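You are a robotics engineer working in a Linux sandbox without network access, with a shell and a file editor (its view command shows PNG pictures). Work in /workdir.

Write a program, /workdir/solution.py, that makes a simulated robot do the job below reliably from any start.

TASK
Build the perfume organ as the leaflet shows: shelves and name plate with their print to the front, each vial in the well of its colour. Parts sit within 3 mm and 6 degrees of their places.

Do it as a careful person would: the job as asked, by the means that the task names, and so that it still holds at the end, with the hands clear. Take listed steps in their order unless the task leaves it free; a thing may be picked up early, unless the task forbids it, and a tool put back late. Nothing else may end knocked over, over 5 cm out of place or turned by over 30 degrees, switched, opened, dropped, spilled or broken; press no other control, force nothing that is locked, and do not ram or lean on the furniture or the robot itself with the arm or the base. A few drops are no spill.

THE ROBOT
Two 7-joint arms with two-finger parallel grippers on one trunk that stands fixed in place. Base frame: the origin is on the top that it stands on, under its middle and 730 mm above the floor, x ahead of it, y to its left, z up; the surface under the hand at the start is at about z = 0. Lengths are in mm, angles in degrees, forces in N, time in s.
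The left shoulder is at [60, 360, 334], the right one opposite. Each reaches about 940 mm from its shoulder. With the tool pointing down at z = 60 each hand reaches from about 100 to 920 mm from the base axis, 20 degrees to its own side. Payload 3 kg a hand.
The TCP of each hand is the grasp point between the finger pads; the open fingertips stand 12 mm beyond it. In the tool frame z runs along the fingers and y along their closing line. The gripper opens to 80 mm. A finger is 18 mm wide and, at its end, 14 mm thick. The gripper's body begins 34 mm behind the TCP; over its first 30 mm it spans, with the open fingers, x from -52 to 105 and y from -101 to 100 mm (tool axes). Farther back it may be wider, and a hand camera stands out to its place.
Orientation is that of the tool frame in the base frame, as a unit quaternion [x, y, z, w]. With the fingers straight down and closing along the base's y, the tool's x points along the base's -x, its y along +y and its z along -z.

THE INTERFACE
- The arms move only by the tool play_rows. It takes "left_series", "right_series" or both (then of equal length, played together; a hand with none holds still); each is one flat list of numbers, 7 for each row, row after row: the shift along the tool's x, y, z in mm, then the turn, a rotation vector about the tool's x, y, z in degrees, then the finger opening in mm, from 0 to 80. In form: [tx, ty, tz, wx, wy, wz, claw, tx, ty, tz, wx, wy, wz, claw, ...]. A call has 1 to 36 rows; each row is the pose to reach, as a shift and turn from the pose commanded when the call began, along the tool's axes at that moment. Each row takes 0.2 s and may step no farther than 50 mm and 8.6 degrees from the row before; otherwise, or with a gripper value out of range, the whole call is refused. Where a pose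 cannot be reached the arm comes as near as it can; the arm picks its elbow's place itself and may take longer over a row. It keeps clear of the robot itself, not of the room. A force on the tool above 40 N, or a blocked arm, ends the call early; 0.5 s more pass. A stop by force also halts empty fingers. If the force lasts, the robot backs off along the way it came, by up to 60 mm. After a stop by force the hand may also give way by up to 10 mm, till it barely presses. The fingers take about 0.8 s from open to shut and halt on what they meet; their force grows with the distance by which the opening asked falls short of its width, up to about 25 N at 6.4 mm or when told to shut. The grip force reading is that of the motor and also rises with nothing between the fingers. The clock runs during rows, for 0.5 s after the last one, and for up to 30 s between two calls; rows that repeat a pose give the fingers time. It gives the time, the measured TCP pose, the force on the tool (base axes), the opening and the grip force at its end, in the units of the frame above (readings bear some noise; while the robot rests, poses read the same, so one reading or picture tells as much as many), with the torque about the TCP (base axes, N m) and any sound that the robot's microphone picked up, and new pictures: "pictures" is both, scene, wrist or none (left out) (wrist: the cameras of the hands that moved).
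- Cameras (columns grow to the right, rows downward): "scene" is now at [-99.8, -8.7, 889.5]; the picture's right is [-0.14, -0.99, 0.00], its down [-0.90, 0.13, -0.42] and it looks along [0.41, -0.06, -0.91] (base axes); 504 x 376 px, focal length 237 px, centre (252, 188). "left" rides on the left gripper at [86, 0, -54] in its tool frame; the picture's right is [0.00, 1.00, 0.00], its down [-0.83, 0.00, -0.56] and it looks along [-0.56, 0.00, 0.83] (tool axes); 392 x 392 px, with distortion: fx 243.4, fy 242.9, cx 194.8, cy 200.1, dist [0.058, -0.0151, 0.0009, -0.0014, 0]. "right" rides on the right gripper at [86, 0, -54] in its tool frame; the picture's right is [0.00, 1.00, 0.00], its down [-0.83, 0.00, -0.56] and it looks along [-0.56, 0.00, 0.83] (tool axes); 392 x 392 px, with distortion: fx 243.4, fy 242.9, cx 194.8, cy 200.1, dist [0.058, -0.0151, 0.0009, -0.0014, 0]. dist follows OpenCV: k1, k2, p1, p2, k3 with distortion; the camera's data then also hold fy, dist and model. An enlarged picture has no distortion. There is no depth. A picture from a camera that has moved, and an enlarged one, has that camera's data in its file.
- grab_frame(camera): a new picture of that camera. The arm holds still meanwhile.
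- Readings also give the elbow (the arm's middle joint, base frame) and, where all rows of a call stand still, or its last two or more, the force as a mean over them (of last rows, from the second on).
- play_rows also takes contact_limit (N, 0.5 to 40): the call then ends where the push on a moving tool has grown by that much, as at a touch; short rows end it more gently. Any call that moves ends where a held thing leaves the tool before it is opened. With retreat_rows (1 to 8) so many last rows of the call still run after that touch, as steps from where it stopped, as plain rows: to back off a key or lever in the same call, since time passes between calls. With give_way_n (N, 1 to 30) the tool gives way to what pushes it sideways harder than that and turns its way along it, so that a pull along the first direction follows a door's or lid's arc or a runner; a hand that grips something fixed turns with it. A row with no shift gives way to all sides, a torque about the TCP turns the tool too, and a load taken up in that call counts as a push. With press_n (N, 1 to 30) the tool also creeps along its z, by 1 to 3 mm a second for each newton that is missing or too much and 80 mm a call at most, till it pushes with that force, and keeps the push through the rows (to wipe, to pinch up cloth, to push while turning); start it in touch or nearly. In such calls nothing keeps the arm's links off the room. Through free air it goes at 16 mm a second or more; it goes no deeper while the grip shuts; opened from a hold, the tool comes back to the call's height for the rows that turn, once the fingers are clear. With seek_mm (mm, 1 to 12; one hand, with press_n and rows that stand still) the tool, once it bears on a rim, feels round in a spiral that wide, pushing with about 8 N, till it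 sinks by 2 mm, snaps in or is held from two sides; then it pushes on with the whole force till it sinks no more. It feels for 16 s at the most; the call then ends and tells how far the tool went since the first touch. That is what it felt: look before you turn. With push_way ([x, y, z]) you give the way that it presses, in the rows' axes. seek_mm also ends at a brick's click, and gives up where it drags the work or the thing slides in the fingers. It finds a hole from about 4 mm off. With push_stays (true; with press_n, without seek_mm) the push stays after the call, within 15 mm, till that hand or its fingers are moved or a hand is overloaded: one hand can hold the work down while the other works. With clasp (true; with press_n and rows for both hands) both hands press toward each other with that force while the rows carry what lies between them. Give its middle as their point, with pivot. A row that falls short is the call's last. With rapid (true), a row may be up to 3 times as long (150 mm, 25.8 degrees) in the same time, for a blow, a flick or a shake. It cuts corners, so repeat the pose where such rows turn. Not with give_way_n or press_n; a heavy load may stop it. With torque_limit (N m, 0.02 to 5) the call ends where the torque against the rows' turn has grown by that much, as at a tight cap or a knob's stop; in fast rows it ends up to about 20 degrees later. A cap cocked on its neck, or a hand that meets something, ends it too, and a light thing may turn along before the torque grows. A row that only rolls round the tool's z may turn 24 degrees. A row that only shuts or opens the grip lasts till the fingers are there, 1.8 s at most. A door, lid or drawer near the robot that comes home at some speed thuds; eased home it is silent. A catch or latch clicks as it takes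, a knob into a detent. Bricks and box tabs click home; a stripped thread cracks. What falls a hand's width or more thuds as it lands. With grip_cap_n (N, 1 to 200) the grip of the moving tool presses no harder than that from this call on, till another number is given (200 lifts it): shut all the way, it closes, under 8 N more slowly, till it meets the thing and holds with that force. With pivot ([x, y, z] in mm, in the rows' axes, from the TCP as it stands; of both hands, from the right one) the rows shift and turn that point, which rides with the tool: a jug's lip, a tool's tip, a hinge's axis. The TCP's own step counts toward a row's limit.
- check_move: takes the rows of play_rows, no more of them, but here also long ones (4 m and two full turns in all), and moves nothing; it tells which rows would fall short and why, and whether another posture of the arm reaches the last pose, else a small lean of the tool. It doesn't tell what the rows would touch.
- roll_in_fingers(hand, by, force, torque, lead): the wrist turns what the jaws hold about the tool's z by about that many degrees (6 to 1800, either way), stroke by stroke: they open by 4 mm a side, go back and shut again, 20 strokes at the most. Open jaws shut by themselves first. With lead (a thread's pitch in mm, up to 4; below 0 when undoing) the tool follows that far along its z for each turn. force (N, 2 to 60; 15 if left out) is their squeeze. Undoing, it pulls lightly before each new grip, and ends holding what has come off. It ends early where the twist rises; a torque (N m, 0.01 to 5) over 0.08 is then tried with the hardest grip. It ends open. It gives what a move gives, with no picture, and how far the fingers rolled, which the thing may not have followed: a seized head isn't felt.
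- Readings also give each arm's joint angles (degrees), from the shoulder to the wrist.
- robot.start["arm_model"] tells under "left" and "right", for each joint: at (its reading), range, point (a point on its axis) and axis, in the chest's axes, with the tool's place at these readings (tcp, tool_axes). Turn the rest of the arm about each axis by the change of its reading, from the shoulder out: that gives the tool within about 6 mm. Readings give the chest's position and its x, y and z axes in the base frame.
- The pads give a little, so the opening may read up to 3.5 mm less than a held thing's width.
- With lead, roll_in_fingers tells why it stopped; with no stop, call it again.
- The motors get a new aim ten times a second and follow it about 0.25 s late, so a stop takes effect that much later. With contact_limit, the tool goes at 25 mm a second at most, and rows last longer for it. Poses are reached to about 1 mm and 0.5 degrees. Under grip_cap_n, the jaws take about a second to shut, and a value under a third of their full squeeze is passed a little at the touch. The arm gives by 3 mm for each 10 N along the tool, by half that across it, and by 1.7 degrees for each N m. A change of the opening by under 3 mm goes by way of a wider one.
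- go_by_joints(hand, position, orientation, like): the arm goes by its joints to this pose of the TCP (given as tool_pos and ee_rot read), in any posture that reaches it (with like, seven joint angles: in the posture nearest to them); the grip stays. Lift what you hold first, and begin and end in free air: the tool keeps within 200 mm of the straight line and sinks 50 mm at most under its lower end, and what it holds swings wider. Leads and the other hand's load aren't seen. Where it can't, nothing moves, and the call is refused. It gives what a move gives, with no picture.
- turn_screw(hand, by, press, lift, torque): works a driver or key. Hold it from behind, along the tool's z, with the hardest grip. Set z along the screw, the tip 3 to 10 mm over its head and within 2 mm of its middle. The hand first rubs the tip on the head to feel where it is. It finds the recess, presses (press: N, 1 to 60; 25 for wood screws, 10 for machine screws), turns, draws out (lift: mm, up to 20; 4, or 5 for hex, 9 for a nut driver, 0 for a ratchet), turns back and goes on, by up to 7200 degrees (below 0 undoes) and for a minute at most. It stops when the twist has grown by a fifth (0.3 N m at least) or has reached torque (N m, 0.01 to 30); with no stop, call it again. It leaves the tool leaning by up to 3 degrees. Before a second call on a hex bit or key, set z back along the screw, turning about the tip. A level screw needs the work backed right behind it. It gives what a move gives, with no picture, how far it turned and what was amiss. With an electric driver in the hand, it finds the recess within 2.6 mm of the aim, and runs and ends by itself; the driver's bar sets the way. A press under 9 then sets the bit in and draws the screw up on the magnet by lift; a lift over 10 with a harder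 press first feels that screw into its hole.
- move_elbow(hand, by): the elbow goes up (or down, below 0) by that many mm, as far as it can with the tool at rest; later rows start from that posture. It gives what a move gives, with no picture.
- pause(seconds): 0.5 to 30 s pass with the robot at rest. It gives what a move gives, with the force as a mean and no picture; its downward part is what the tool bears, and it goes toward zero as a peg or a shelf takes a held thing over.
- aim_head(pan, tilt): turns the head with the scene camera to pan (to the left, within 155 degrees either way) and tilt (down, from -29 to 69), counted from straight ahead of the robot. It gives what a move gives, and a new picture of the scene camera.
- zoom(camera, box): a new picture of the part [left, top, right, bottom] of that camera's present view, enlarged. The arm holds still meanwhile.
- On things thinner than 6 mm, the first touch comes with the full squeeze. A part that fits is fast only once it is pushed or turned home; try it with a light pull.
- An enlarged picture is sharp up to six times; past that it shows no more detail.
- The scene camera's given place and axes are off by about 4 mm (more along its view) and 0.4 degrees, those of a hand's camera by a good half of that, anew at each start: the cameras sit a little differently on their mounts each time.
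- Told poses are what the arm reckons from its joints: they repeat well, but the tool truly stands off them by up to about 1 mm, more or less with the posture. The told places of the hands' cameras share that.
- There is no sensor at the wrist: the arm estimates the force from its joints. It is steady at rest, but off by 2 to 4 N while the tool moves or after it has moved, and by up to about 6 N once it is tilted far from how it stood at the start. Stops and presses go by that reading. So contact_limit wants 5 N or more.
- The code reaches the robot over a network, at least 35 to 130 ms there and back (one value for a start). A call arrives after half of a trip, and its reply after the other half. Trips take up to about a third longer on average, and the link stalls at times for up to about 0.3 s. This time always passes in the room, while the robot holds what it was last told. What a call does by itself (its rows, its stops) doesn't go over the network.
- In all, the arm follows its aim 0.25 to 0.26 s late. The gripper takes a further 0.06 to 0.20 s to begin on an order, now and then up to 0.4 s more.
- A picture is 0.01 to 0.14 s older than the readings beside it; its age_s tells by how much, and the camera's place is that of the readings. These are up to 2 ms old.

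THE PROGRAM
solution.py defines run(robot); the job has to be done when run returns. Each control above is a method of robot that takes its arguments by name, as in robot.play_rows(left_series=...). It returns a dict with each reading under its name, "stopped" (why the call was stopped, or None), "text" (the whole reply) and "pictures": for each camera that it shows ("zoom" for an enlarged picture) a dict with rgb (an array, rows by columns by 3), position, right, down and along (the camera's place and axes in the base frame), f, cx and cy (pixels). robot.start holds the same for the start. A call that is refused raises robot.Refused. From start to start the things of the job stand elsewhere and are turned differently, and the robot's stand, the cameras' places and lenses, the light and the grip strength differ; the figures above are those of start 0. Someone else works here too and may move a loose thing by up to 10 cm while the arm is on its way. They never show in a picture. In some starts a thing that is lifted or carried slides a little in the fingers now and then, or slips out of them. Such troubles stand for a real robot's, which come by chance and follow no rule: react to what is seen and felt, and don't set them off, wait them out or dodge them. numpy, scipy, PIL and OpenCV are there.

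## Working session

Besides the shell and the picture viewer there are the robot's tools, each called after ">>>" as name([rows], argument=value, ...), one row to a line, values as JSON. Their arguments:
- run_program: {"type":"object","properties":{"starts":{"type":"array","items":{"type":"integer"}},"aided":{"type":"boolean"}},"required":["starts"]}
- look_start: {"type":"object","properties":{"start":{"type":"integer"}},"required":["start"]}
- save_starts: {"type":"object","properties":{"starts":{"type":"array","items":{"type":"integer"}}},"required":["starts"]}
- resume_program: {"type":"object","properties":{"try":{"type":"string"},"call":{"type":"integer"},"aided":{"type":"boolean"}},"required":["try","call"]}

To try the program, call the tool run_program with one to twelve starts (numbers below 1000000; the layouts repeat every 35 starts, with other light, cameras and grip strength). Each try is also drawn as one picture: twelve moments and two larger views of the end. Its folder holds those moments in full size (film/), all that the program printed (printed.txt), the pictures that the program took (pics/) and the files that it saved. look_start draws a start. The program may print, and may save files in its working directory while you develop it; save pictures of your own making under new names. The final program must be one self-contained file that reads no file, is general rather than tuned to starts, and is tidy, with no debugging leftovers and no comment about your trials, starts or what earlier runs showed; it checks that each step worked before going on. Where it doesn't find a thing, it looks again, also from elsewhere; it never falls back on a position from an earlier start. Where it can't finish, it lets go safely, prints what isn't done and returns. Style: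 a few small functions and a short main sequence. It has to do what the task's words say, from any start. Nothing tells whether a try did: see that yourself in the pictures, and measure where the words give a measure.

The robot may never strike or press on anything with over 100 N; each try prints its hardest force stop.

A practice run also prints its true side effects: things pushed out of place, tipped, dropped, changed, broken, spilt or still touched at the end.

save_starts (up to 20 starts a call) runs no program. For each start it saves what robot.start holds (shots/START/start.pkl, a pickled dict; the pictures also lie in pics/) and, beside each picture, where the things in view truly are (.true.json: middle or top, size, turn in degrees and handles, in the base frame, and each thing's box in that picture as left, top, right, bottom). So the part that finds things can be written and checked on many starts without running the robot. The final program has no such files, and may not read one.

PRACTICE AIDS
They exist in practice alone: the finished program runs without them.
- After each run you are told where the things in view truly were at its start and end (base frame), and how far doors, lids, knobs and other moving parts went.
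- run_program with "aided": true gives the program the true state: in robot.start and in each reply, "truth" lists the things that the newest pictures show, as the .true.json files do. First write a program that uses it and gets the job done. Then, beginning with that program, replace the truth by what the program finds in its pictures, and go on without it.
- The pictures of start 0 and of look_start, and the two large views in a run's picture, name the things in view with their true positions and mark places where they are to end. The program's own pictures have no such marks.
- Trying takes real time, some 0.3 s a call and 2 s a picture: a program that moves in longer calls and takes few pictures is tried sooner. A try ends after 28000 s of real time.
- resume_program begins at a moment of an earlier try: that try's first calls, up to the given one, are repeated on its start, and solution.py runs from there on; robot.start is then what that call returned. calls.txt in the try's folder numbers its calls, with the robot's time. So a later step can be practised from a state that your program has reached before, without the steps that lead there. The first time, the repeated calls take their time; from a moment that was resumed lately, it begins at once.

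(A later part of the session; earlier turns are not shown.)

```bash
cd /workdir; cat src/c_fit.py src/d_search.py
```

```text
# ---------------------------------------------------------------- fitting a solid to the edges in pictures

def sample(image, pixels):
    at = (pixels - 0.5).astype(np.float32).reshape(len(pixels), -1, 2)
    return cv2.remap(image, at, None, cv2.INTER_LINEAR, borderMode=cv2.BORDER_REPLICATE).reshape(*pixels.shape[:-1], -1)


class View:
    """A picture without distortion and the pose of its camera (x right, y down, z along)."""

    def __init__(self, picture):
        self.rgb = picture["rgb"].astype(np.float32)
        self.f, self.centre = picture["f"], np.array([picture["cx"], picture["cy"]])
        self.size = np.array(self.rgb.shape[1::-1])
        self.pose = shift(*picture["position"])
        self.pose[:3, :3] = Rotation.from_matrix(np.array([picture[k] for k in ("right", "down", "along")]).T).as_matrix()

    @property
    def eye(self):
        return self.pose[:3, 3]

    def pixels(self, points):
        p = (points - self.eye) @ self.pose[:3, :3]
        return self.f * p[..., :2] / np.maximum(p[..., 2:], 1.0) + self.centre

    def shows(self, pixels, margin=3):
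        return ((pixels > margin) & (pixels < self.size - margin)).all(-1)


class Camera:
    def __init__(self, robot, name, picture):
        self.robot, self.name, self.whole = robot, name, View(picture)

    def enlarge(self, pose, points, margin=14):
        """A new picture of the part of the view that holds the points, the camera being at that pose."""
        self.whole.pose, size = pose, self.whole.size
        pixels = np.clip(self.whole.pixels(points), 0, size)
        half = size * np.clip(((np.ptp(pixels, axis=0) / 2 + margin) / size).max(), 1 / 12, 0.5)
        middle = np.clip((pixels.min(0) + pixels.max(0)) / 2, half, size - half)
        reply = self.robot.zoom(camera=self.name, box=[float(v) for v in (*(middle - half), *(middle + half))])
        return View(dict(reply["pictures"]["zoom"], position=pose[:3, 3]))


def spread(shifts, turns):
    """The covariance of a pose whose shifts and turns are in doubt by that much."""
    return np.diag(np.r_[np.ones(3) * shifts, np.ones(3) * turns] ** 2)


def in_sight(points, eye, solids):
    """Which points no solid (shape, pose) hides from the eye."""
    rays = points[:, None] + unit(eye - points)[:, None] * np.r_[1.2, 2.5:20:2.5, 20:220:4.0][:, None]
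    seen = np.ones(len(points), bool)
    for shape, pose in solids:
        local = carry(inv(pose), rays)
        near = ((local > shape.corners.min(0)) & (local < shape.corners.max(0))).all(-1)
        near &= norm(rays - points[:, None]) < norm(eye - points)[:, None] - 25
        seen[np.nonzero(near)[0][shape.distance(local[near]) < -0.05]] = False
    return seen


def telling_edges(shape, pose, view, solids):
    """The solid's edge samples that show in the view on their own: their places on it, pixels and directions."""
    outline = shape.outline(carry(inv(pose), view.eye))
    points = carry(pose, outline[:, :3])
    keep = view.shows(view.pixels(points))
    keep[keep] = in_sight(points[keep], view.eye, [(shape, pose), *solids])
    outline, points = outline[keep], points[keep]
    at = view.pixels(points)
    along = unit(view.pixels(points + 0.1 * outline[:, 3:] @ pose[:3, :3].T) - at)
    pitch = 2.7 * view.f / norm(points - view.eye)
    pairs = cKDTree(at).query_pairs(3.5 + pitch.max(initial=0), output_type="ndarray")
    i, j = np.vstack([pairs, pairs[:, ::-1]]).T
    lengthwise, across = (np.abs(((at[j] - at[i]) * way).sum(1)) for way in (along[i], along[i, ::-1] * [1, -1]))
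    abreast = (lengthwise < pitch[i]) & (np.abs((along[i] * along[j]).sum(1)) > 0.98) & (norm(points[j] - points[i]) > 4)
    keep = points[:, 2] > min(TRAY_TOP + 0.5, carry(pose, shape.corners)[:, 2].max() - 3)
    keep[i[abreast & (across > 0.8) & (across < 3.5)]] = False
    return outline[keep, :3], at[keep], along[keep]


class Scan:
    """The contrast across each edge sample of a solid, and how the samples move with its pose."""

    def __init__(self, shape, pose, view, solids, reach_mm):
        self.local, self.at, along = telling_edges(shape, pose, view, solids)
        self.view, self.across = view, along[:, ::-1] * [1, -1]
        self.scale = view.f / norm(carry(pose, shape.middle) - view.eye)
        self.reach = int(np.clip(reach_mm * self.scale, 5, 90))
        about = shift(*shape.middle)
        self.slopes = np.array([self.moved(pose @ about @ step(1e-2 * e) @ inv(about)) for e in np.eye(6)]).T * 1e2
        if len(self.at):
            offsets = np.arange(-self.reach, self.reach + 1)[:, None, None] * self.across[:, None, None]
            strip = sample(view.rgb, self.at[:, None, None] + offsets + np.arange(-2, 3)[:, None] * along[:, None, None])
            self.change = norm(gaussian_filter1d(strip.mean(2), 1.0, axis=1, order=1))
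            self.contrast = self.change / (self.change + 1.5 + 0.03 * gaussian_filter1d(strip.mean((2, 3)), 2.0, axis=1))

    def moved(self, pose):
        return ((self.view.pixels(carry(pose, self.local)) - self.at) * self.across).sum(1)

    def agreement(self, sixes, blur):
        """The summed contrast under the samples for each of many small steps of the pose."""
        spread = gaussian_filter1d(maximum_filter1d(self.contrast, 2 * int(blur) + 1, axis=1), max(blur, 0.5), axis=1)
        index = np.clip(np.rint(sixes @ self.slopes.T).astype(int) + self.reach, 0, 2 * self.reach)
        return spread[np.arange(len(spread)), index].sum(1)

    def nearest_edges(self):
        """Offset (px) and contrast of the best edge close to each sample."""
        c, rows = self.change, np.arange(len(self.change))
        peak = (c[:, 1:-1] >= c[:, :-2]) & (c[:, 1:-1] > c[:, 2:])
        offsets = np.arange(1 - self.reach, self.reach)
        k = np.argmax(peak * self.contrast[:, 1:-1] / (1 + (offsets / 3.0) ** 2), 1) + 1
        a, b, d = c[rows, k - 1], c[rows, k], c[rows, k + 1]
        return k - self.reach + 0.5 * (a - d) / np.minimum(a - 2 * b + d, -1e-6), self.contrast[rows, k] * peak[rows, k - 1]


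def fit(shape, guess, views, doubt, solids=()):
    """The pose near the guess at which the solid's edges lie on those in the views, and the share of them that do.
    doubt is the covariance of the guess, in the solid's axes about its middle."""
    about = shift(*shape.middle)
    rng = np.random.default_rng(0)
    sigma = np.sqrt(np.diag(doubt))
    reach = 2.5 * (sigma[:3].max() + np.radians(sigma[3:].max()) * norm(shape.corners - shape.middle).max())
    scans = [s for s in (Scan(shape, guess, v, solids, reach) for v in views) if len(s.at)]
    if sum(len(s.at) for s in scans) < 12:
        return guess, 0.0
    trust = np.linalg.inv(doubt)
    six, cloud = np.zeros(6), doubt * 1.5
    for _ in range(7):
        sixes = np.vstack([six, rng.multivariate_normal(six, cloud, 1500)])
        blurs = [0.25 * np.sqrt(np.mean((s.slopes @ cloud * s.slopes).sum(1))) for s in scans]
        score = sum(s.agreement(sixes, b) for s, b in zip(scans, blurs)) - 0.5 * (sixes @ trust * sixes).sum(1)
        best = sixes[np.argsort(-score)[:40]]
        six, cloud = best[:10].mean(0), np.cov(best.T) + cloud * 0.02
    for tolerance in (2.5, 1.5, 1.0):
        pose = guess @ about @ step(six) @ inv(about)
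        scans = [s for s in (Scan(shape, pose, v, solids, 0) for v in views) if len(s.at)]
        if not scans:
            return guess, 0.0
        slopes = np.vstack([s.slopes for s in scans])
        offsets, contrast = np.hstack([s.nearest_edges() for s in scans])
        change = np.zeros(6)
        for _ in range(8):
            miss = offsets - slopes @ change
            weight = contrast ** 2 / (1 + (miss / tolerance) ** 2) ** 2
            change = np.linalg.solve(slopes.T * weight @ slopes + trust, slopes.T * weight @ offsets - trust @ six)
        six = six + change
    close = np.abs(miss) < 1.0 + 0.25 * np.mean([s.scale for s in scans])
    return guess @ about @ step(six) @ inv(about), float(np.mean(close & (contrast > 0.3)))


# ---------------------------------------------------------------- searching the table for a part

FAR, NEAR, WIDE = 660, 20, 540
SURE = 1.55  # the merit from which a pose is beyond doubt


def to_lab(rgb):
    return cv2.cvtColor(np.clip(rgb / 255, 0, 1).astype(np.float32), cv2.COLOR_RGB2Lab)


def tint(lab):
    """Colours in a space where shade changes the first number alone."""
    light = lab[..., :1] + 16
    return np.concatenate([30 * np.log(light), 70 * lab[..., 1:] / light], -1)


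class Plan(View):
    """Pictures of the table from one place, redrawn at 1 mm a pixel as if the camera looked straight down."""

    def __init__(self, views):
        x, y, z = views[0].eye
        super().__init__(dict(rgb=np.full((FAR - NEAR, 2 * WIDE, 3), 170.0), position=(x, y, z), right=(0, -1, 0),
                              down=(-1, 0, 0), along=(0, 0, -1), f=z, cx=WIDE - y, cy=FAR - x))
        rows, columns = np.indices(self.rgb.shape[:2]) + 0.5
        table = np.dstack([FAR - rows, WIDE - columns, 0 * rows])
        for view in views:
            pixels = view.pixels(table)
            shown = view.shows(pixels, 1)
            rgb = sample(view.rgb, pixels)[shown]
            grey = rgb[(np.ptp(rgb, axis=1) < 0.2 * rgb.max(1)) & (rgb.sum(1) > np.percentile(rgb.sum(1), 40))]
            self.rgb[shown] = rgb * 170 / np.median(grey, axis=0)
        self.grid = table[30::3, 40:-40:3].reshape(-1, 3)
        self.tints = tint(to_lab(cv2.GaussianBlur(self.rgb, (0, 0), 1.0)))
        slopes = cv2.Sobel(self.tints, -1, 1, 0) + 1j * cv2.Sobel(self.tints, -1, 0, 1)
        twice = (slopes ** 2).sum(2)
        twice /= np.abs(twice) + 50
        self.grain = cv2.GaussianBlur(np.dstack([twice.real, twice.imag]).astype(np.float32), (0, 0), 1.5)

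    def bare(self, points, height=0.0):
        """Whether the bare table, or a bare tray at its height, shows at all these points."""
        pixels = self.pixels(points * [1, 1, 0] + [0, 0, height])
        off = np.abs(sample(self.tints, pixels) - tint(np.array(COLOURS["tray" if height else "table"], float))).max(1) > 6.5
        return self.shows(pixels).all() and off.mean() < (0.01 if height else 0.04)

    def colour_match(self, spots, pose, moves):
        """How well the spots that face the camera have their colours (0 to 1), for each shift of the pose."""
        points, normals = carry(pose, spots[:, :3]) + moves[:, None], spots[:, 3:6] @ pose[:3, :3].T
        facing = np.clip(4 * unit(self.eye - points[:, 0]) @ normals.T - 0.4, 0, 1)
        expected = tint(spots[:, 6:]) - np.outer(1 - np.clip(normals[:, 2], 0, 1), [10, 0, 0])
        seen, hue = sample(self.tints, self.pixels(points)), expected * [0, 1, 1]
        paler = np.clip(((seen - expected) * hue).sum(2) / ((hue ** 2).sum(1) + 1), -0.22, 0.1)
        miss = ((seen - expected - paler[..., None] * hue) ** 2).sum(2)
        return (facing / (1 + miss / 80)).sum(1) / (facing.sum(1) + 1e-6)

    def edge_match(self, edges, pose, moves):
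        """How well level edges lie along the picture's edges (-1 to 1), for each shift of the pose."""
        x, y, _ = (edges[:, 3:] @ pose[:3, :3].T).T
        grain = sample(self.grain, self.pixels(carry(pose, edges[:, :3]) + moves[:, None]))
        return (grain * np.c_[x * x - y * y, -2 * x * y]).sum(2).mean(1)

    def guesses(self, shape, rest):
        """Scores and likely poses of a solid that lies in the resting pose, somewhere and somehow turned."""
        on_top = lambda rows: in_sight(carry(rest, rows[:, :3]) + [0, 0, 5], np.array([0, 0, 3000.0]), [(shape, rest)])
        edges = shape.outline(carry(inv(rest), np.array([1, 0, 3000.0])))
        edges = edges[(np.abs(edges[:, 3:] @ rest[2, :3]) < 0.5) & on_top(edges)]
        spots = shape.spots[on_top(shape.spots)]
        anchor = spots[[np.argmax(spots[:, :3] @ rest[2, :3] + 1000 * spots[:, 3:6] @ rest[2, :3])]]
        edges, spots = (rows[np.linspace(0, len(rows) - 1, min(48, len(rows))).astype(int)] for rows in (edges, spots))
        rest = shift(*-carry(rest, anchor[0, :3])[:2]) @ rest
        match = np.hstack([self.colour_match(anchor, rest, some) for some in np.array_split(self.grid, 4)])
        moves = self.grid[np.argsort(-match)[:np.clip((match > 0.55).sum(), 200, 12000)]]
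        for yaw in range(0, 360, 3) if len(shape.boxes) or rest[2, 2] < 0.9 else [-90]:
            pose = turn(z=yaw) @ rest
            colour = self.colour_match(spots, pose, moves)
            keep = np.argsort(-colour)[:len(moves) // 3]
            score = colour[keep] + self.edge_match(edges, pose, moves[keep])
            yield from ((score[k], shift(*moves[keep[k]]) @ pose) for k in np.argsort(-score)[:40])

    def judge(self, shape, guess, doubt, solids):
        """A merit and the fitted pose. The merit is 0 unless edges and colours show, and no like solid shows there."""
        pose, share = fit(shape, guess, [self], doubt, solids)
        spots = spots_in_sight(shape, pose, self, solids)
        colour = self.colour_match(spots, pose, np.zeros((1, 3)))[0] if len(spots) else 0
        likes = [pose] + [place for other, place in solids if np.array_equal(other.corners, shape.corners)]
        middles = self.pixels(np.array([carry(place, shape.middle) for place in likes]))
        shown = share > 0.5 and colour > 0.35 and (norm(middles[1:] - middles[0]) > 15).all()
        return shown * (share + colour + hue_match(shape, pose, [self], solids)), pose

    def search(self, shape, rest, doubt, solids, mirages):
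        """Judges the likeliest poses of a solid, neither in other solids nor in the air; more of them while in doubt."""
        tried, count = [], 30
        for _, guess in sorted(self.guesses(shape, rest), key=lambda g: -g[0])[:1500]:
            inside = carry(guess, shape.blocks.mean(2))
            if len(tried) < count and all(norm(between(guess, other)) > 10 for other in tried) \
                    and all(other.distance(carry(inv(pose), inside)).min() > 1 for other, pose in solids):
                tried.append(guess)
                merit, pose = self.judge(shape, guess, doubt, solids)
                merit *= 0.7 ** sum(norm(between(pose, mirage)[:5]) < 15 for mirage in mirages)
                aloft = carry(pose, shape.corners)[:, 2].min() > 35
                if -6 < clearance(shape, pose, solids) < (10 if aloft else np.inf):
                    count = 8 if merit > SURE else count
                    yield merit, pose

    def locate(self, shape, rests, doubt, solids, before=None, mirages=()):
        """The best merit and pose of a solid. The pose it had before stands unless another fits clearly better;
        the resting poses after the first count only where that one leaves doubt."""
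        found = [(0 if before is None else 1.12 * self.judge(shape, before, spread(3, 1), solids)[0], before),
                 *self.search(shape, rests[0], doubt, solids, mirages)]
        for rest in rests[1:] if max(merit for merit, _ in found) < SURE else ():
            wider = spread(5, (9, 5, 3)) if abs(rest[2, 2]) < 0.5 else doubt + spread((0, 0, 6), 0)
            found += self.search(shape, rest, wider, solids, mirages)
        return max(found, key=lambda judged: judged[0])


def spots_in_sight(shape, pose, view, solids):
    points, normals = carry(pose, shape.spots[:, :3]), shape.spots[:, 3:6] @ pose[:3, :3].T
    facing = (unit(view.eye - points) * normals).sum(1) > 0.2
    return shape.spots[facing & view.shows(view.pixels(points))
                       & in_sight(points + 5.5 * normals, view.eye, [(shape, pose), *solids])]


def hue_match(shape, pose, views, solids):
    """How far the hues differ from spot to spot as they should; glare and a colour cast do not change its sign."""
    matches = []
    for view in views:
        spots = spots_in_sight(shape, pose, view, solids)
        if len(spots):
            pixels = view.pixels(carry(pose, spots[:, :3]))[:, None] + [[0, 0], [1, 0], [-1, 0], [0, 1], [0, -1]]
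            seen, meant = (v[:, 1:] - v[:, 1:].mean(0) for v in (tint(to_lab(sample(view.rgb, pixels)).mean(1)), tint(spots[:, 6:])))
            matches.append((seen * meant).sum() / ((meant ** 2).sum() + 2000))
    return np.mean(matches or [0])
```

```bash
cd /workdir; cat src/e_arm.py src/f_parts.py
```

```text
# ---------------------------------------------------------------- the arms

WRIST, LENS = np.array([[0, 0, -220], [86, 0, -54]])  # in the tool's frame


class Trouble(Exception):
    """A step did not go as planned."""


@lru_cache(maxsize=None)
def hand_shape(gap):
    """The hand in the tool's frame, with its fingers, body, motor, camera and wrist."""
    g = gap / 2
    finger = [(-9, 9, g, g + 14.5, -6, 12), (-10, 10, g + 5, g + 20, -14, -6), (-10.5, 10.5, g + 5, g + 26, -34, -14)]
    other = [(x0, x1, -y1, -y0, z0, z1) for x0, x1, y0, y1, z0, z1 in finger]
    return Shape(boxes=finger + other + [(-19, 19, -95, 95, -45, -34), (-22, 22, -101, 101, -110, -45),
                                         (-52, -22, -17, 17, -82, -45), (72, 108, -22, 22, -84, -48),
                                         (22, 80, -12, 12, -105, -65)], rods=[(0, 0, 46, -300, -95)])


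def pad_shape(gap):
    """Those edges of the two finger pads that show sharply in the hand's camera."""
    edges = [((8.9, 1, 9.3), (8.9, 8.5, 9.3)), ((8.9, 9.5, 8.3), (8.9, 9.5, -5.8)), ((8.9, 8.5, -5.8), (8.9, 0, -5.8)),
             ((8.9, 0, -5.8), (-8.9, 0, -5.8)), ((-8.9, 0, -5.8), (-8.9, 7.5, -5.8))]
    return Shape(boxes=[(-8.8, 8.8, y, y + 9, -5.7, 9) for y in (-gap / 2 - 9, gap / 2)],
                 edges=[line(*(np.array(e) + [0, gap / 2, 0]) * [1, s, 1], 0.6) for e in edges for s in (-1, 1)])


class Chain:
    """The joints of an arm, to tell beforehand how freely it reaches a pose."""

    def __init__(self, start, name):
        model = start["arm_model"][name]
        self.at = np.radians(model["at"])
        self.low, self.high = np.radians(model["range"]).T
        self.points, self.axes = np.add(model["point"], start["chest position"]), unit(np.array(model["axis"]))
        self.tool = shift(*np.add(model["tcp"], start["chest position"]))
        self.tool[:3, :3] = np.transpose(model["tool_axes"])

    def forward(self, joints):
        """The tool's pose and how it moves with each joint."""
        links = [np.eye(4)]
        for point, spin in zip(self.points, Rotation.from_rotvec(self.axes * (joints - self.at)[:, None]).as_matrix()):
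            link = shift(*(point - spin @ point))
            link[:3, :3] = spin
            links.append(links[-1] @ link)
        pose, links = links[-1] @ self.tool, np.array(links[:-1])
        points, axes = (np.einsum("kij,kj->ki", links[:, :3, :3], v) for v in (self.points, self.axes))
        return pose, np.vstack([np.cross(axes, pose[:3, 3] - points - links[:, :3, 3]).T / 300, axes.T])

    def solve(self, goal, joints, rounds):
        """The joints for the goal, and how far (degrees) they stay from their limits; below zero if out of reach."""
        for k in range(rounds):
            pose, slopes = self.forward(joints)
            miss = np.r_[(goal - pose)[:3, 3] / 300, Rotation.from_matrix(goal[:3, :3] @ pose[:3, :3].T).as_rotvec()]
            back = slopes.T @ np.linalg.inv(slopes @ slopes.T + 1e-4 * np.eye(6))
            urge = 0.02 / np.maximum(self.high - joints, 0.05) ** 2 - 0.02 / np.maximum(joints - self.low, 0.05) ** 2
            urge = np.clip(urge + joints * [0, 0, 0.1, 0, 0.2, 0, 0], -0.2, 0.2) * (k < rounds - 3)
            change = back @ miss - urge + back @ slopes @ urge
            joints = np.clip(joints + change / max(1, 2 * np.abs(change).max()), self.low, self.high)
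        margin = np.degrees(np.minimum(joints - self.low, self.high - joints).min())
        return joints, margin if norm(miss) < 0.005 else -300 * norm(miss)

    def ease_at(self, goal):
        """The joints' margin at the goal and on the way up from it."""
        x, y, _ = goal[:3, 3] - self.points[0]
        seeds = [np.r_[np.arctan2(y, x) * self.axes[0, 2], np.radians([10, 0, 130, 0, 40, roll])] for roll in (-150, 60)]
        joints, ease = max((self.solve(goal, seed, 24) for seed in seeds), key=lambda found: found[1])
        return min(ease, self.solve(shift(z=85) @ goal, joints, 12)[1]) if ease > 0 else ease

    def ease_along(self, poses, joints):
        least = np.inf
        for pose in poses:
            joints, margin = self.solve(pose, joints, 6)
            if (least := min(least, margin)) < 0:
                break
        return least

    def arc(self, a, b, laps):
        """Poses from a to b, the wrist going round the shoulder and the tool turning so many laps more than it has to."""
        (ra, wa), (rb, wb) = ((np.hypot(x, y), np.arctan2(y, x)) for x, y, _ in (carry(p, WRIST) - self.points[0] for p in (a, b)))
        yaw = wrap(heading(b) - heading(a)) + 360 * laps
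        lean = between(a, turn(z=-yaw) @ b)[3:]
        n = int(max(norm([ra - rb, max(ra, rb) * (wa - wb), (a - b)[2, 3]]) / 38, (abs(yaw) + norm(lean)) / 7.5)) + 1
        poses = []
        for t in np.arange(1, n + 1) / n:
            r, w, ahead, _, z = np.r_[ra, wa, a[:3, 3]] * (1 - t) + np.r_[rb, wb, b[:3, 3]] * t
            pose = turn(z=yaw * t) @ a @ turn(*lean * t)
            x, y, _ = self.points[0] + [r * np.cos(w), r * np.sin(w), 0] - pose[:3, :3] @ WRIST
            pose[:3, 3] = min(x, max(ahead, 450)), y, z
            poses += straight([a, *poses][-1], pose, 48, 8.3)
        return poses or [b]


class Arm:
    def __init__(self, robot, name):
        self.robot, self.name, self.chain = robot, name, Chain(robot.start, name)
        self.opening, self.load = 80.0, None
        self.read(robot.start)
        self.aim = self.pose
        self.camera = Camera(robot, name, robot.start["pictures"][name])
        self.mount = inv(self.pose) @ self.camera.whole.pose
        self.shoulder = self.chain.points[0]
        self.outward = np.sign(self.shoulder[1])

    @property
    def rest(self):
        """Where the hand is out of the head camera's way; with a load it stays over the table."""
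        if not self.load:
            return shift(220, 800 * self.outward, 420) @ downward(180 + 60 * self.outward)
        x, y, _ = self.aim[:3, 3] - self.shoulder
        pose = turn(z=-np.degrees(np.arctan2(y, x))) @ self.aim
        pose[:3, 3] = 470 - pose[0, :3] @ WRIST / 2, 380 * self.outward, 230
        return pose

    @property
    def holds(self):
        return bool(self.load) and abs(self.gap - self.load.grip.width) < 3.8

    @property
    def solid(self):
        return hand_shape(self.gap), self.pose

    def read(self, reply):
        self.pose = shift(*reply[self.name + "_tool_pos"])
        self.pose[:3, :3] = Rotation.from_quat(reply[self.name + "_ee_rot"]).as_matrix()
        self.gap, self.force = reply[self.name + "_finger_gap"], np.array(reply[self.name + "_ft_force"])
        self.joints = np.radians(reply[self.name + "_joint angles"])
        if self.load:
            self.load.part.pose = self.pose @ self.load.hold

    def rows(self, poses):
        series, last = [], np.zeros(3)
        for pose in poses:
            six = between(self.aim, pose)
            last = min((six[3:] + 360 * k * unit(six[3:]) for k in (-1, 0, 1)), key=lambda spin: norm(spin - last))
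            series += [*six[:3], *last, self.opening]
        return {self.name + "_series": [float(v) for v in series]}

    def play(self, poses, opening=None, **options):
        """Runs through the poses; returns why it stopped early, if it did."""
        self.opening = self.opening if opening is None else opening
        while poses:
            n = len(list(itertools.takewhile(lambda p: norm(between(self.aim, p)[3:]) < 160, poses[:36])))
            reply = self.robot.play_rows(**self.rows(poses[:n]), **options)
            self.read(reply)
            miss = between(poses[n - 1], self.pose)
            if reply["stopped"] or norm(miss) > 25:
                self.aim = self.pose
                return reply["stopped"] or f"the {self.name} arm falls short"
            self.aim, poses = poses[n - 1] @ step(miss * (0.5 if norm(miss) < 1.5 else 1.0)), poses[n:]
        return None

    def follow(self, poses, **options):
        if why := self.play(poses, **options):
            raise Trouble(why)

    def glide(self, goal, pitch=30.0, **options):
        return self.play(straight(self.aim, goal, pitch, pitch / 4.3) + [goal], **options)

    def grip(self, opening):
        self.play([self.aim] * 2, opening)

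    def reaches(self, poses):
        poses = poses[:-1][::len(poses) // 30 + 1] + poses[-1:]
        return "every row is in reach" in self.robot.check_move(**self.rows(poses))["text"]

    def look(self, points):
        """A picture of the points. The camera's axes are told more finely than the tool's, so they are kept."""
        self.read(self.robot.pause(seconds=0.5))
        view = self.camera.enlarge(self.pose @ self.mount, points)
        self.pose[:3, :3] = view.pose[:3, :3] @ self.mount[:3, :3].T
        view.pose = self.pose @ self.mount
        return view

    def calibrate(self):
        """Finds where the camera truly sits on the hand, from where the finger pads show."""
        self.grip(70.0)
        pads = pad_shape(self.gap)
        views = [self.look(carry(self.pose, corners * 1.1)) for corners in np.split(pads.corners, 2)]
        fits = [fit(pads, self.pose @ shift(*off), views, spread(2.5, (0.4, 0.03, 0.03)))
                for off in itertools.product((-4.5, 0, 4.5), repeat=3)]
        seen, share = max(fits, key=lambda found: found[1] - norm((found[0] - self.pose)[:3, 3]) / 80)
        if share > 0.5:
            self.mount[:3, 3] -= between(self.pose, seen)[:3]

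    def swing(self, goal):
        """Goes there by its joints, on a way that the robot picks."""
        self.read(self.robot.go_by_joints(hand=self.name, position=goal[:3, 3].tolist(), like=np.degrees(self.chain.at).tolist(),
                                          orientation=Rotation.from_matrix(goal[:3, :3]).as_quat().tolist()))
        self.aim = self.pose

    def raise_elbow(self):
        self.read(self.robot.move_elbow(hand=self.name, by=300))
        self.aim = self.pose


# ---------------------------------------------------------------- the parts, their places and how to hold them

@dataclass(eq=False)
class Grip:
    pose: np.ndarray  # of the tool, in the part's frame
    width: float
    opening: float
    cost: float = 0.0
    corner: np.ndarray = None  # of the part, that enters a slot first; x points out of the part
    righting: float = 0.0  # the share of a part's tilt that the closing fingers take away
    homing: bool = True  # whether it serves to put the part in its place, or only to move it elsewhere
    flat: np.ndarray = field(default_factory=shift)  # how the part lies when it is taken so

    @property
    def hand(self):
        return hand_shape(self.opening), self.pose

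    def stance(self, pose):
        """The part's pose once the fingers have closed on it."""
        roll = np.degrees(np.arctan2(pose[2, 1], pose[2, 2]))
        return pose @ shift(z=SHELF_TOP / 2) @ turn(x=-roll * self.righting) @ shift(z=-SHELF_TOP / 2)

    def upon(self, pose):
        return self.stance(pose) @ self.pose


@dataclass(eq=False)
class Part:
    name: str
    shape: Shape
    place: np.ndarray  # in the base's frame
    grips: list = ()
    rests_on: tuple = ()
    depth: float = 0.0  # how far it sinks into or onto what it rests on before it is let go
    entry: tuple = (0, 0, 0, 0, 0, 0)  # where it is let go, seen from its place
    slant: tuple = (0, 0)  # of its way down, which keeps it off its neighbours and its place in sight
    rests: list = ()  # how it may lie about, the usual way first
    roll: float = 1.5  # how far it may then be tipped about its x
    lookalikes: list = ()  # the moves by which its outline may be mistaken; colours alone then tell its front
    pose: np.ndarray = None
    done: bool = False
    attempts: tuple = ()  # the arms and grips that have failed to get it
    mirages: tuple = ()  # the poses at which a close look has not found it
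    placed_with: tuple = None  # the arm and the grip, for as long as it is taken to be in its place

    @property
    def solid(self):
        return self.shape, self.pose

    @property
    def corners(self):
        return carry(self.pose, self.shape.corners)

    @property
    def seat(self):
        """Its place, as the things that it rests on stand now."""
        seats = [under.pose @ inv(under.place) @ self.place for under in self.rests_on]
        if len(seats) == 1:
            return seats[0]
        a, b = (carry(seat, np.array([x, 0, 0])) for seat, x in zip(seats, (-SIDE_X, SIDE_X)))
        return shift(*(a + b) / 2) @ turn(z=np.degrees(np.arctan2(*(b - a)[1::-1])))

    @property
    def goal(self):
        return self.seat @ step(self.entry)

    def above(self, height):
        return shift(z=height) @ self.goal @ shift(*np.multiply(self.slant, height - self.depth - 3))

    @property
    def seated(self):
        miss = between(*(pose @ shift(*self.shape.middle) for pose in (self.seat, self.pose)))
        return norm(miss[:3]) < 3 and norm(miss[3:6 if len(self.shape.boxes) else 5]) < 6

    @property
    def leans(self):
        """Whether it is the name plate and has stayed tipped in its slot."""
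        x, y, z = between(*(pose @ shift(z=PLATE_TOP) for pose in (self.seat, self.pose)))[:3]
        return any(self.entry) and abs(x) < 2 and 1.6 < np.hypot(y, z) < 9


@dataclass(eq=False)
class Load:
    part: Part
    grip: Grip
    tries: int = 0

    @property
    def hold(self):
        """The part's pose in the tool's frame."""
        return inv(self.grip.pose)


OVERTURNED = shift(z=SHELF_TOP) @ turn(x=180)
FLAT_PLATE, FLAT_VIAL = [turn(x=90), turn(x=-90)], [turn(y=90) @ turn(z=90)]
FLAT_SIDE = [flat @ turn(z=90) for flat in FLAT_PLATE]
LEANS = (0, -20, 20, -40, 40)


def lifting_grips(flats, points, width, thickness, leans=LEANS[:3], yaws=(0, 180)):
    """Across a part that has fallen over in one of those ways, at these points."""
    return [Grip(shift(*point) @ inv(flat) @ shift(z=14 - thickness / 2 + abs(lean) / 9) @ downward(yaw) @ turn(y=lean),
                 width, width + 12, 8 + k + abs(lean) / 8, homing=False, flat=flat)
            for flat in flats for k, point in enumerate(points) for yaw in yaws for lean in leans]


def base_grips():
    """The open fingertips just short of one of its edges, to push it; the hand upright or leaning over it."""
    return [Grip(turn(z=edge) @ shift(half + off, aside, height) @ turn(y=-lean) @ downward(yaw), 80, 80, lean / 15)
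            for edge, half in ((0, 115), (90, 92), (180, 115), (270, 92)) for aside in (0, -30, 30, -60, 60)
            for off, height, lean in ((14, 19, 0), (10, 22, 23)) for yaw in (0, 180)]


def side_grips():
    """By the faces of its top step."""
    return [Grip(shift(0, 33, STEP_Z[0] - 7) @ downward(yaw) @ turn(y=lean), 8, 24, cost + abs(lean) / 8,
                 shift(y=66) @ turn(z=90)) for yaw, cost in ((90, 0), (-90, 2)) for lean in (0, -20, 20)] \
        + lifting_grips(FLAT_SIDE, [(0, -14, STEP_Z[1] / 2)], STEP_Z[1], 8)


def shelf_grips():
    """With a finger in each of two wells; or across the shelf, which then hides its place from the camera."""
    return [Grip(shift(x, 0, SHELF_TOP + 3) @ downward(yaw), 27.4, 41.5, cost)
            for x in (-28, 28) for yaw, cost in ((-90, 0), (90, 2))] \
        + [Grip(shift(x, 0, SHELF_TOP + 2) @ downward(yaw) @ turn(y=lean), 42, 54, 6 + abs(lean) / 8 + abs(x) / 15,
                righting=0.6, homing=False)
           for x in (0, -45, 45, -85, 85) for yaw in (0, 180) for lean in LEANS] \
        + lifting_grips([turn(x=180)], [(x, 0, SHELF_TOP / 2) for x in (0, -60, 60)], 42, SHELF_TOP)


def vial_grips():
    """By its cap; if it lies, across its body or cap, or from end to end."""
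    return [Grip(shift(z=VIAL_TOP - 5) @ downward(yaw) @ turn(y=lean), 21, 34, abs(lean) / 5 + abs(aside) ** 0.5)
            for lean in (0, 25) for aside in (0, -20, 20, -55, 55, 90) for yaw in (aside - 90, aside + 90)] \
        + lifting_grips(FLAT_VIAL, [(0, 0, z) for z in (22, 11, 34)], 27.4, 27.4, LEANS) \
        + lifting_grips(FLAT_VIAL, [(0, 0, 61)], 21, 27.4, LEANS) \
        + lifting_grips(FLAT_VIAL, [(x, y, VIAL_TOP / 2) for x, y in ((0, 0), (0, 10), (6, 10), (-6, 10))],
                        VIAL_TOP, 27.4, LEANS, (-90, 90))


def plate_grips():
    """By one end, with the hand leaning out past the vials."""
    return [Grip(end @ shift(-4, 0, PLATE_TOP + 2) @ downward(180) @ turn(y=34), 6, 16, 0, end)
            for end in (turn(z=yaw) @ shift(x=70) for yaw in (0, 180))] \
        + lifting_grips(FLAT_PLATE, [(x, 0, PLATE_TOP / 2) for x in (-20, 20)], PLATE_TOP, 6)


def make_kit():
    """The parts in the leaflet's order. The name plate is let go half in and tipped forward, and slides home."""
    slopes = [shift(z=z) @ turn(y=pitch) for z, pitch in ((8, 0), (40, 16), (40, -16))]
    base = Part("base", base_shape(), np.eye(4), base_grips(), rests=[np.eye(4)], done=True)
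    sides = [Part(f"{name} side", side_shape(), shift(x, SIDE_Y, SLOT_FLOOR), side_grips(), (base,), 10,
                  slant=(-np.sign(x) / 2, 0), rests=[shift(z=4), shift(z=16), *shift(z=14) @ FLAT_SIDE])
             for name, x in (("left", -SIDE_X), ("right", SIDE_X))]
    shelves = [Part(f"{colour} shelf", shelf_shape(colour), shift(0, SIDE_Y + y, SLOT_FLOOR + z), shelf_grips(), sides, PEG,
                    slant=(0, -0.35), rests=[*slopes, shift(z=24), *slopes @ OVERTURNED], roll=10,
                    lookalikes=[shift(WELL_X[0]), shift(WELL_X[2]), OVERTURNED])
               for colour, y, z in zip(LEAFLET, STEP_Y, STEP_Z)]
    vials = [Part(f"{colour} vial", vial_shape(colour), shelf.place @ shift(x, 0, WELL_FLOOR), vial_grips(), (shelf,), 10,
                  rests=[shift(z=8)] + [shift(z=z) @ way for z in (16, 50, 78, 106) for way in (shift(z=-2), shift(z=9) @ FLAT_VIAL[0])])
             for shelf, colours in zip(shelves, LEAFLET.values()) for colour, x in zip(colours, WELL_X)]
    plate = Part("name plate", plate_shape(), shift(0, PLATE_Y, PLATE_FLOOR), plate_grips(), (base,), 4,
                 entry=(0, 0.2, 5, 12, 0, 0), rests=[shift(z=4), *shift(z=12) @ FLAT_PLATE])
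    return [base, *sides, *shelves, *vials, plate]


def joined(parts):
    """One solid of parts that sit at their places."""
    shapes = [(part.shape, part.place[:3, 3]) for part in parts]
    return Shape(np.vstack([s.boxes + at[:, None] for s, at in shapes]),
                 np.vstack([s.rods + [x, y, 0, z, z] for s, (x, y, z) in shapes]),
                 [s.edges + np.pad(at, (0, 3)) for s, at in shapes], [s.spots + np.pad(at, (0, 6)) for s, at in shapes])


def level(pose):
    return shift(*pose[:3, 3]) @ turn(z=heading(pose))
```

```bash
cd /workdir; sed -n 1,300p src/g_bench.py
```

```text
# ---------------------------------------------------------------- getting about

LIFT, HOVER, HIGH = 30, 70, 240
MEETINGS = [shift(440, 0, 325) @ turn(*spin) for spin in Rotation.create_group("O").as_rotvec(degrees=True)]
DETOURS = np.r_[[[[0, 0], [0, 0]], [[90, 0], [0, 0]], [[120, 0], [90, 0]]],
                np.random.default_rng(0).uniform(-1, 1, (20, 2, 2)) * [[130], [60]]]
TABLE = Shape(boxes=[(-100, 740, -500, 480, -50, 0)]), np.eye(4)
FIXTURES = [(Shape(boxes=[(735, 800, -900, 900, 0, 900)]), np.eye(4)),  # the wall
            (Shape(boxes=[(0, 200, -260, 260, -100, 260)]), shift(x=528) @ turn(y=29)),  # the leaflet
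            (Shape(boxes=[(-150, 72, -30, 30, 80, 125)], rods=[(-10, 0, 55, 0, 400)]
                   + [(60, y, radius, z, 420) for y in (-360, 360) for radius, z in ((66, 0), (95, 150))]), np.eye(4))]  # the robot's mast and shoulders


def best(rated, count):
    return sorted(rated, key=rated.get, reverse=True)[:count]


def backing_off(tool):
    """The way of a hand that has handed its load over."""
    return straight(tool, tool @ shift(z=-90))


class Room:
    """Where the parts are, and the arms' ways between them. One arm works while the other waits aside."""

    def __init__(self, robot):
        self.parts = make_kit()
        self.base = self.parts[0]
        self.arms = [Arm(robot, name) for name in ("left", "right")]
        self.busy, self.waiting = None, []

    @property
    def holder(self):
        return next((arm for arm in self.arms if arm.load), None)

    @property
    def built(self):
        return [part for part in self.parts if part.done]

    def solids(self, *but):
        return [p.solid for p in self.parts if p.pose is not None and p not in but] + self.waiting

    def is_clear(self, arm, poses, load, fixtures, gap=12):
        """Whether the hand and its load stay that far off everything else at all these poses."""
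        others = self.solids(load and load.part) + fixtures + [TABLE]
        moving = [(hand_shape(arm.opening), np.eye(4))] + ([(load.part.shape, load.hold)] if load else [])
        return all(clearance(shape, tool @ hold, others, gap) >= gap for tool in poses for shape, hold in moving)

    def way_to(self, arm, goal, load=None, lead=(), tail=(), detours=DETOURS[:1]):
        """The lowest clear way up, over and down to the goal, between a lead and a tail; None if there is none.
        A detour tells how far it slants on the way up and on the way down."""
        start = [arm.aim, *lead][-1]
        for detour in detours:
            refusals = 0
            for height in min(start[2, 3], goal[2, 3]) + np.arange(0, 251, 25):
                a, b = (shift(*slant, max(0, height - p[2, 3])) @ p for p, slant in zip((start, goal), detour))
                up, down = straight(start, a), straight(b, goal)
                for laps in (0, -1, 1) if refusals < 3 and self.is_clear(arm, [a], load, []) else ():
                    cruise = arm.chain.arc(a, b, laps)
                    way = [*lead, *up, *cruise, *down, goal, *tail]
                    if arm.chain.ease_along(way, arm.joints) < 2 - 2 * detour[1].any():
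                        continue
                    slants = (straight(start, a, 8) + straight(b, goal, 8)) if detour.any() or self.waiting else []
                    if not (self.is_clear(arm, cruise, load, FIXTURES) and self.is_clear(arm, slants, load, FIXTURES, 2)):
                        break
                    if arm.reaches(way):
                        return way
                    refusals += 1
        return None

    def travel(self, arm, goal, onward=()):
        """Takes the hand to the goal, in a posture from which it can go on to the onward poses."""
        if way := self.way_to(arm, goal, arm.load, tail=onward, detours=DETOURS):
            arm.follow(way[:len(way) - len(onward)])
        elif not arm.load and min(arm.aim[2, 3], goal[2, 3]) > HIGH and abs(goal[1, 3]) > WIDE:
            arm.swing(goal)
        else:
            raise Trouble(f"the {arm.name} arm finds no way")

    def call_up(self, arm):
        if self.busy and arm is not self.busy:
            self.travel(self.busy, self.busy.rest)
            self.waiting = []
            if not self.busy.load:
                self.busy.raise_elbow()
        self.busy = arm

    def join_in(self, arm):
        """Lets the arm work while the busy one holds still where it is."""
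        self.busy, self.waiting = arm, [self.busy.solid]

    def options(self, part, but=()):
        """The rated options for taking the part as it lies, if those other parts were not there."""
        grips = [grip for grip in part.grips if grip.flat[2] @ [*part.pose[2, :3], 0] > 0.6]
        return self.rate(part, part.pose, itertools.product(self.arms, grips), but)

    def rate(self, part, pose, options, but=()):
        """Those options (arm, grip) that suit the part at that pose, and how well."""
        others, rated, gaps = self.solids(part, *but) + FIXTURES + [TABLE], {}, {}
        for arm, grip in options:
            tool = grip.upon(pose)
            if grip not in gaps:
                gaps[grip] = clearance(hand_shape(grip.opening), tool, others, 8)
            crowding = max([280, 230] - norm((carry(tool, np.array([WRIST, LENS])) - arm.shoulder * [1, -1, 1])[:, :2]))
            if gaps[grip] > 1.5 and crowding < 85 and (ease := arm.chain.ease_at(tool)) > 4:
                strain = max(crowding, 0) / 6 + max(norm((carry(tool, WRIST) - arm.shoulder)[:2]) - 720, 0) / 12
                rated[arm, grip] = min(ease, 16) + gaps[grip] - grip.cost - strain + 3 * (arm is self.busy)
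        return rated

    def choose(self, part, here, target):
        """The best of the options rated here that also takes the part to the target, or None. Those that fail
        are marked down."""
        there = self.rate(part, target, here)
        for arm, grip in best({option: min(here[option], there[option]) for option in there}, 4):
            self.call_up(arm)
            lead, tool = [], grip.upon(part.pose)
            if not arm.load:
                arm.opening = grip.opening
                lead = self.way_to(arm, tool @ shift(z=-45), tail=[tool, shift(z=LIFT) @ tool])
            tail = [target @ grip.pose] + (backing_off(target @ grip.pose) if target[2, 3] > HIGH else [])
            if lead is not None and self.way_to(arm, shift(z=HOVER) @ tail[0], Load(part, grip), lead, tail, DETOURS[:3]):
                return arm, grip
            here[arm, grip] -= 15 if lead is not None else 100
        return None


# ---------------------------------------------------------------- looking

TILES = [rectangle(x, y, 0, 160, 250) for x in (180, 480) for y in (-250, 250)]


class Lookout(Room):
    def __init__(self, robot):
        super().__init__(robot)
        self.head = Camera(robot, "scene", robot.aim_head(pan=0, tilt=63)["pictures"]["scene"])
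        self.plan = None

    def move_organ(self, pose):
        """Takes note that the base is at that pose, with all that has been put on it."""
        self.base.pose = level(pose)
        for part in self.parts:
            if part.placed_with:
                part.pose = self.base.pose @ part.place

    def look_down(self):
        self.call_up(None)
        self.plan = Plan([self.head.enlarge(self.head.whole.pose, tile, 0) for tile in TILES])
        return self.plan

    def plans(self):
        """The table as the head sees it and then, if the hands are empty, as each of them does from its side."""
        yield self.look_down()
        for arm in () if self.holder else self.arms:
            self.call_up(arm)
            self.travel(arm, shift(430, arm.shoulder[1], 330) @ downward(90 * arm.outward))
            yield Plan([arm.look(tile) for tile in TILES])

    def survey(self):
        """Looks for the organ and the loose parts, from elsewhere too while one of them is in doubt."""
        loose = [] if self.holder else [part for part in self.parts[1:] if part.pose is None or not part.placed_with]
        merits, found = dict.fromkeys(sorted(loose, key=lambda p: -len(p.rests_on) - len(p.shape.rods)), 0), False
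        for plan in self.plans():
            found = found or self.find_organ(plan)
            for part in list(merits):
                doubt = spread((3, 3, 1.5), (part.roll, part.roll / 3 + 1, 2))
                merit, pose = plan.locate(part.shape, part.rests, doubt, self.solids(*merits) + FIXTURES, part.pose, part.mirages)
                if merit > merits[part]:
                    merits[part], part.pose = merit, pose
                    part.placed_with = part.placed_with if part.placed_with and part.seated else None
                if merit > SURE:
                    del merits[part]
            if found and not merits:
                break
        if self.base.pose is None:
            raise Trouble("the base is not to be seen")

    def find_organ(self, plan):
        """Finds the base with what is built on it; of these parts, the topmost are in doubt unless they show."""
        built = self.built
        merit, pose = plan.locate(joined(built), self.base.rests, spread((3, 3, 1), (0.3, 0.3, 1.5)), FIXTURES, self.base.pose)
        if not merit:
            return False
        self.move_organ(pose)
        for part in () if self.holder else built[1:]:
            if not any(part in other.rests_on for other in built):
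                part.done = plan.judge(part.shape, part.pose, spread(3, 1), self.solids(part))[0] > 0
        return True

    def align_head(self):
        """Corrects the head camera's told place by where a hand's camera sees the base."""
        if self.find_organ(self.look_down()):
            told = self.base.pose
            self.move_organ(self.inspect(self.arms[1], self.base, shift(*told[:3, 3] + [40, -30, 110]) @ downward(-90), [told]))
            self.head.whole.pose[:2, 3] += (self.base.pose - told)[:2, 3]

    def face_labels(self):
        """The vials come packed with their labels facing the same way as the sides."""
        for part in self.parts:
            if "vial" in part.name and part.pose is not None and self.parts[1].pose is not None:
                part.pose = part.pose @ turn(z=heading(self.parts[1].pose) - heading(part.pose))

    def refit(self, part, views, doubt, arm, guess=None):
        return fit(part.shape, part.pose if guess is None else guess, views, doubt, self.solids(part) + [arm.solid])

    def refit_widely(self, part, views, doubt, arm, guess):
        """The best fit from poses all round the guess, for a part that may lean on something."""
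        about, jolts = shift(*part.shape.middle), np.random.default_rng(0).normal(0, (5, 5, 8, 10, 10, 2), (8, 6))
        rough = [self.refit(part, views, spread(6, 6), arm, guess @ about @ step(jolt) @ inv(about))[0] for jolt in jolts]
        return max((self.refit(part, views, doubt, arm, pose) for pose in rough), key=lambda found: found[1])

    def inspect(self, arm, part, tool, guesses):
        """The pose of the part, as seen from two places above the tool's pose. It is near one of the guesses, the
        first most likely; it is taken to be upside down only where that fits clearly better."""
        self.call_up(arm)
        views = []
        for post in [shift(z=85) @ tool @ shift(x, y) for x, y in ((0, -35), (0, 35), (0, 0), (35, 0))] + [tool @ shift(z=-45)]:
            if len(views) < 2 and (way := self.way_to(arm, post)):
                arm.follow(way)
                views.append(arm.look(part.corners))
        views = views or [arm.look(part.corners)]
        doubt = spread(5, (part.roll / 2 + 1, part.roll / 5 + 2, 3))
        fits = [self.refit(part, views, doubt, arm, guess) for guess in guesses]
        pose, share = fits[np.argmax([share - 0.1 * (k > 0) - 0.2 * (p[2, 2] < -0.5) for k, (p, share) in enumerate(fits)])]
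        if share < 0.7:
            pose, share = self.refit(part, views, doubt, arm, pose)
        if share < 0.7 and part is not self.base:
            tipped = self.refit_widely(part, views, doubt, arm, guesses[0])
            pose, share = tipped if tipped[1] > max(0.75, share + 0.15) else (pose, share)
        if share < 0.45:
            part.pose, part.mirages = part.pose if part is self.base else None, (*part.mirages, guesses[0])
            raise Trouble(f"the {part.name} is not where it was")
        twins = [pose @ turn(z=180)] if part.lookalikes else []
        return max([pose, *twins], key=lambda p: hue_match(part.shape, p, views, self.solids(part)))

    def sight_seat(self, arm, part, doubt):
        """Looks at the organ, and closely at what the part is to rest on."""
        unders, built = part.rests_on, self.built
        view = arm.look(np.vstack([under.corners for under in unders]))
        pose, share = fit(joined(built), self.base.pose, [view], spread((doubt, doubt, 1), (0.25, 0.25, doubt / 3)),
                          self.solids(*built) + [arm.solid])
        if share < 0.45:
            raise Trouble("the organ is not where it was")
        self.move_organ(pose)
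        for under in unders:
            if under is not self.base:
                under.pose, _ = self.refit(under, [view], spread(0.7, (0.3, 0.3, 0.4)), arm)

    def sight_load(self, arm):
        """Looks how the load lies in the hand. That it has slid along the fingers, or even turned between them,
        is believed only where it fits clearly better."""
        part, grip, axes = arm.load.part, arm.load.grip, np.kron(np.eye(2), arm.load.hold[:3, :3])
        view = arm.look(part.corners)
        doubts = spread(0.4, 0.3), spread((0.5, 0.3, 5), (0.3, 0.7, 0.3)), spread((4, 0.3, 5), (0.3, 5, 0.3))
        fits = [self.refit(part, [view], axes.T @ doubt @ axes, arm, arm.pose @ arm.load.hold) for doubt in doubts]
        part.pose, share = fits[np.argmax(np.subtract([share for _, share in fits], (0, 0.03, 0.2)))]
        if share > 0.45:
            arm.load.grip = replace(grip, pose=inv(part.pose) @ arm.pose)
        return share > 0.45


# ---------------------------------------------------------------- building

class Bench(Lookout):
    ready = False

    def get_ready(self):
        for arm in self.arms:
            self.travel(arm, arm.rest)
            arm.calibrate()
        self.align_head()
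        self.survey()
        self.face_labels()
        self.ready = True

    def free_slide(self, wanted):
        """The greater part of that shift that the base can make over bare table."""
        rim = carry(self.base.pose, loop(rectangle(0, 0, 0, 118, 95), 8.0)[:, :3])
        for share in np.linspace(20 / norm(wanted), 1, 30):
            points = rim + share * wanted
            if not self.plan.bare(points[self.base.shape.distance(carry(inv(self.base.pose), points)) > 12]):
                break
        return share * wanted

    def make_room(self):
        """Pushes the base to where the hands have room on all its sides."""
        base, pose = self.base, self.base.pose
        wanted = 340 - 40 * pose[1, 0] - pose[0, 3]
        if abs(wanted) < 45 or self.holder:
            return
        self.look_down()
        slide = max((self.free_slide(wanted * np.array([1, slope, 0])) for slope in (0, -0.15, 0.15)), key=lambda s: abs(s[0]))
        behind = {grip: aside for grip in base.grips for at in [(pose @ grip.pose - pose)[:3, 3]]
                  if at @ slide < 0 and (aside := abs(np.cross(at, unit(slide))[2])) < 75}
        rated = self.rate(base, pose, itertools.product(self.arms, behind))
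        for stroke, widest in ((slide, 45), (min(45, norm(slide)) * unit(slide), 75)) if norm(slide) > 30 else ():
            options = {(arm, grip): rating - behind[grip] / 5 for (arm, grip), rating in rated.items() if behind[grip] < widest}
            if choice := self.choose(base, options, shift(*stroke) @ pose):
                self.push(*choice, stroke)
```

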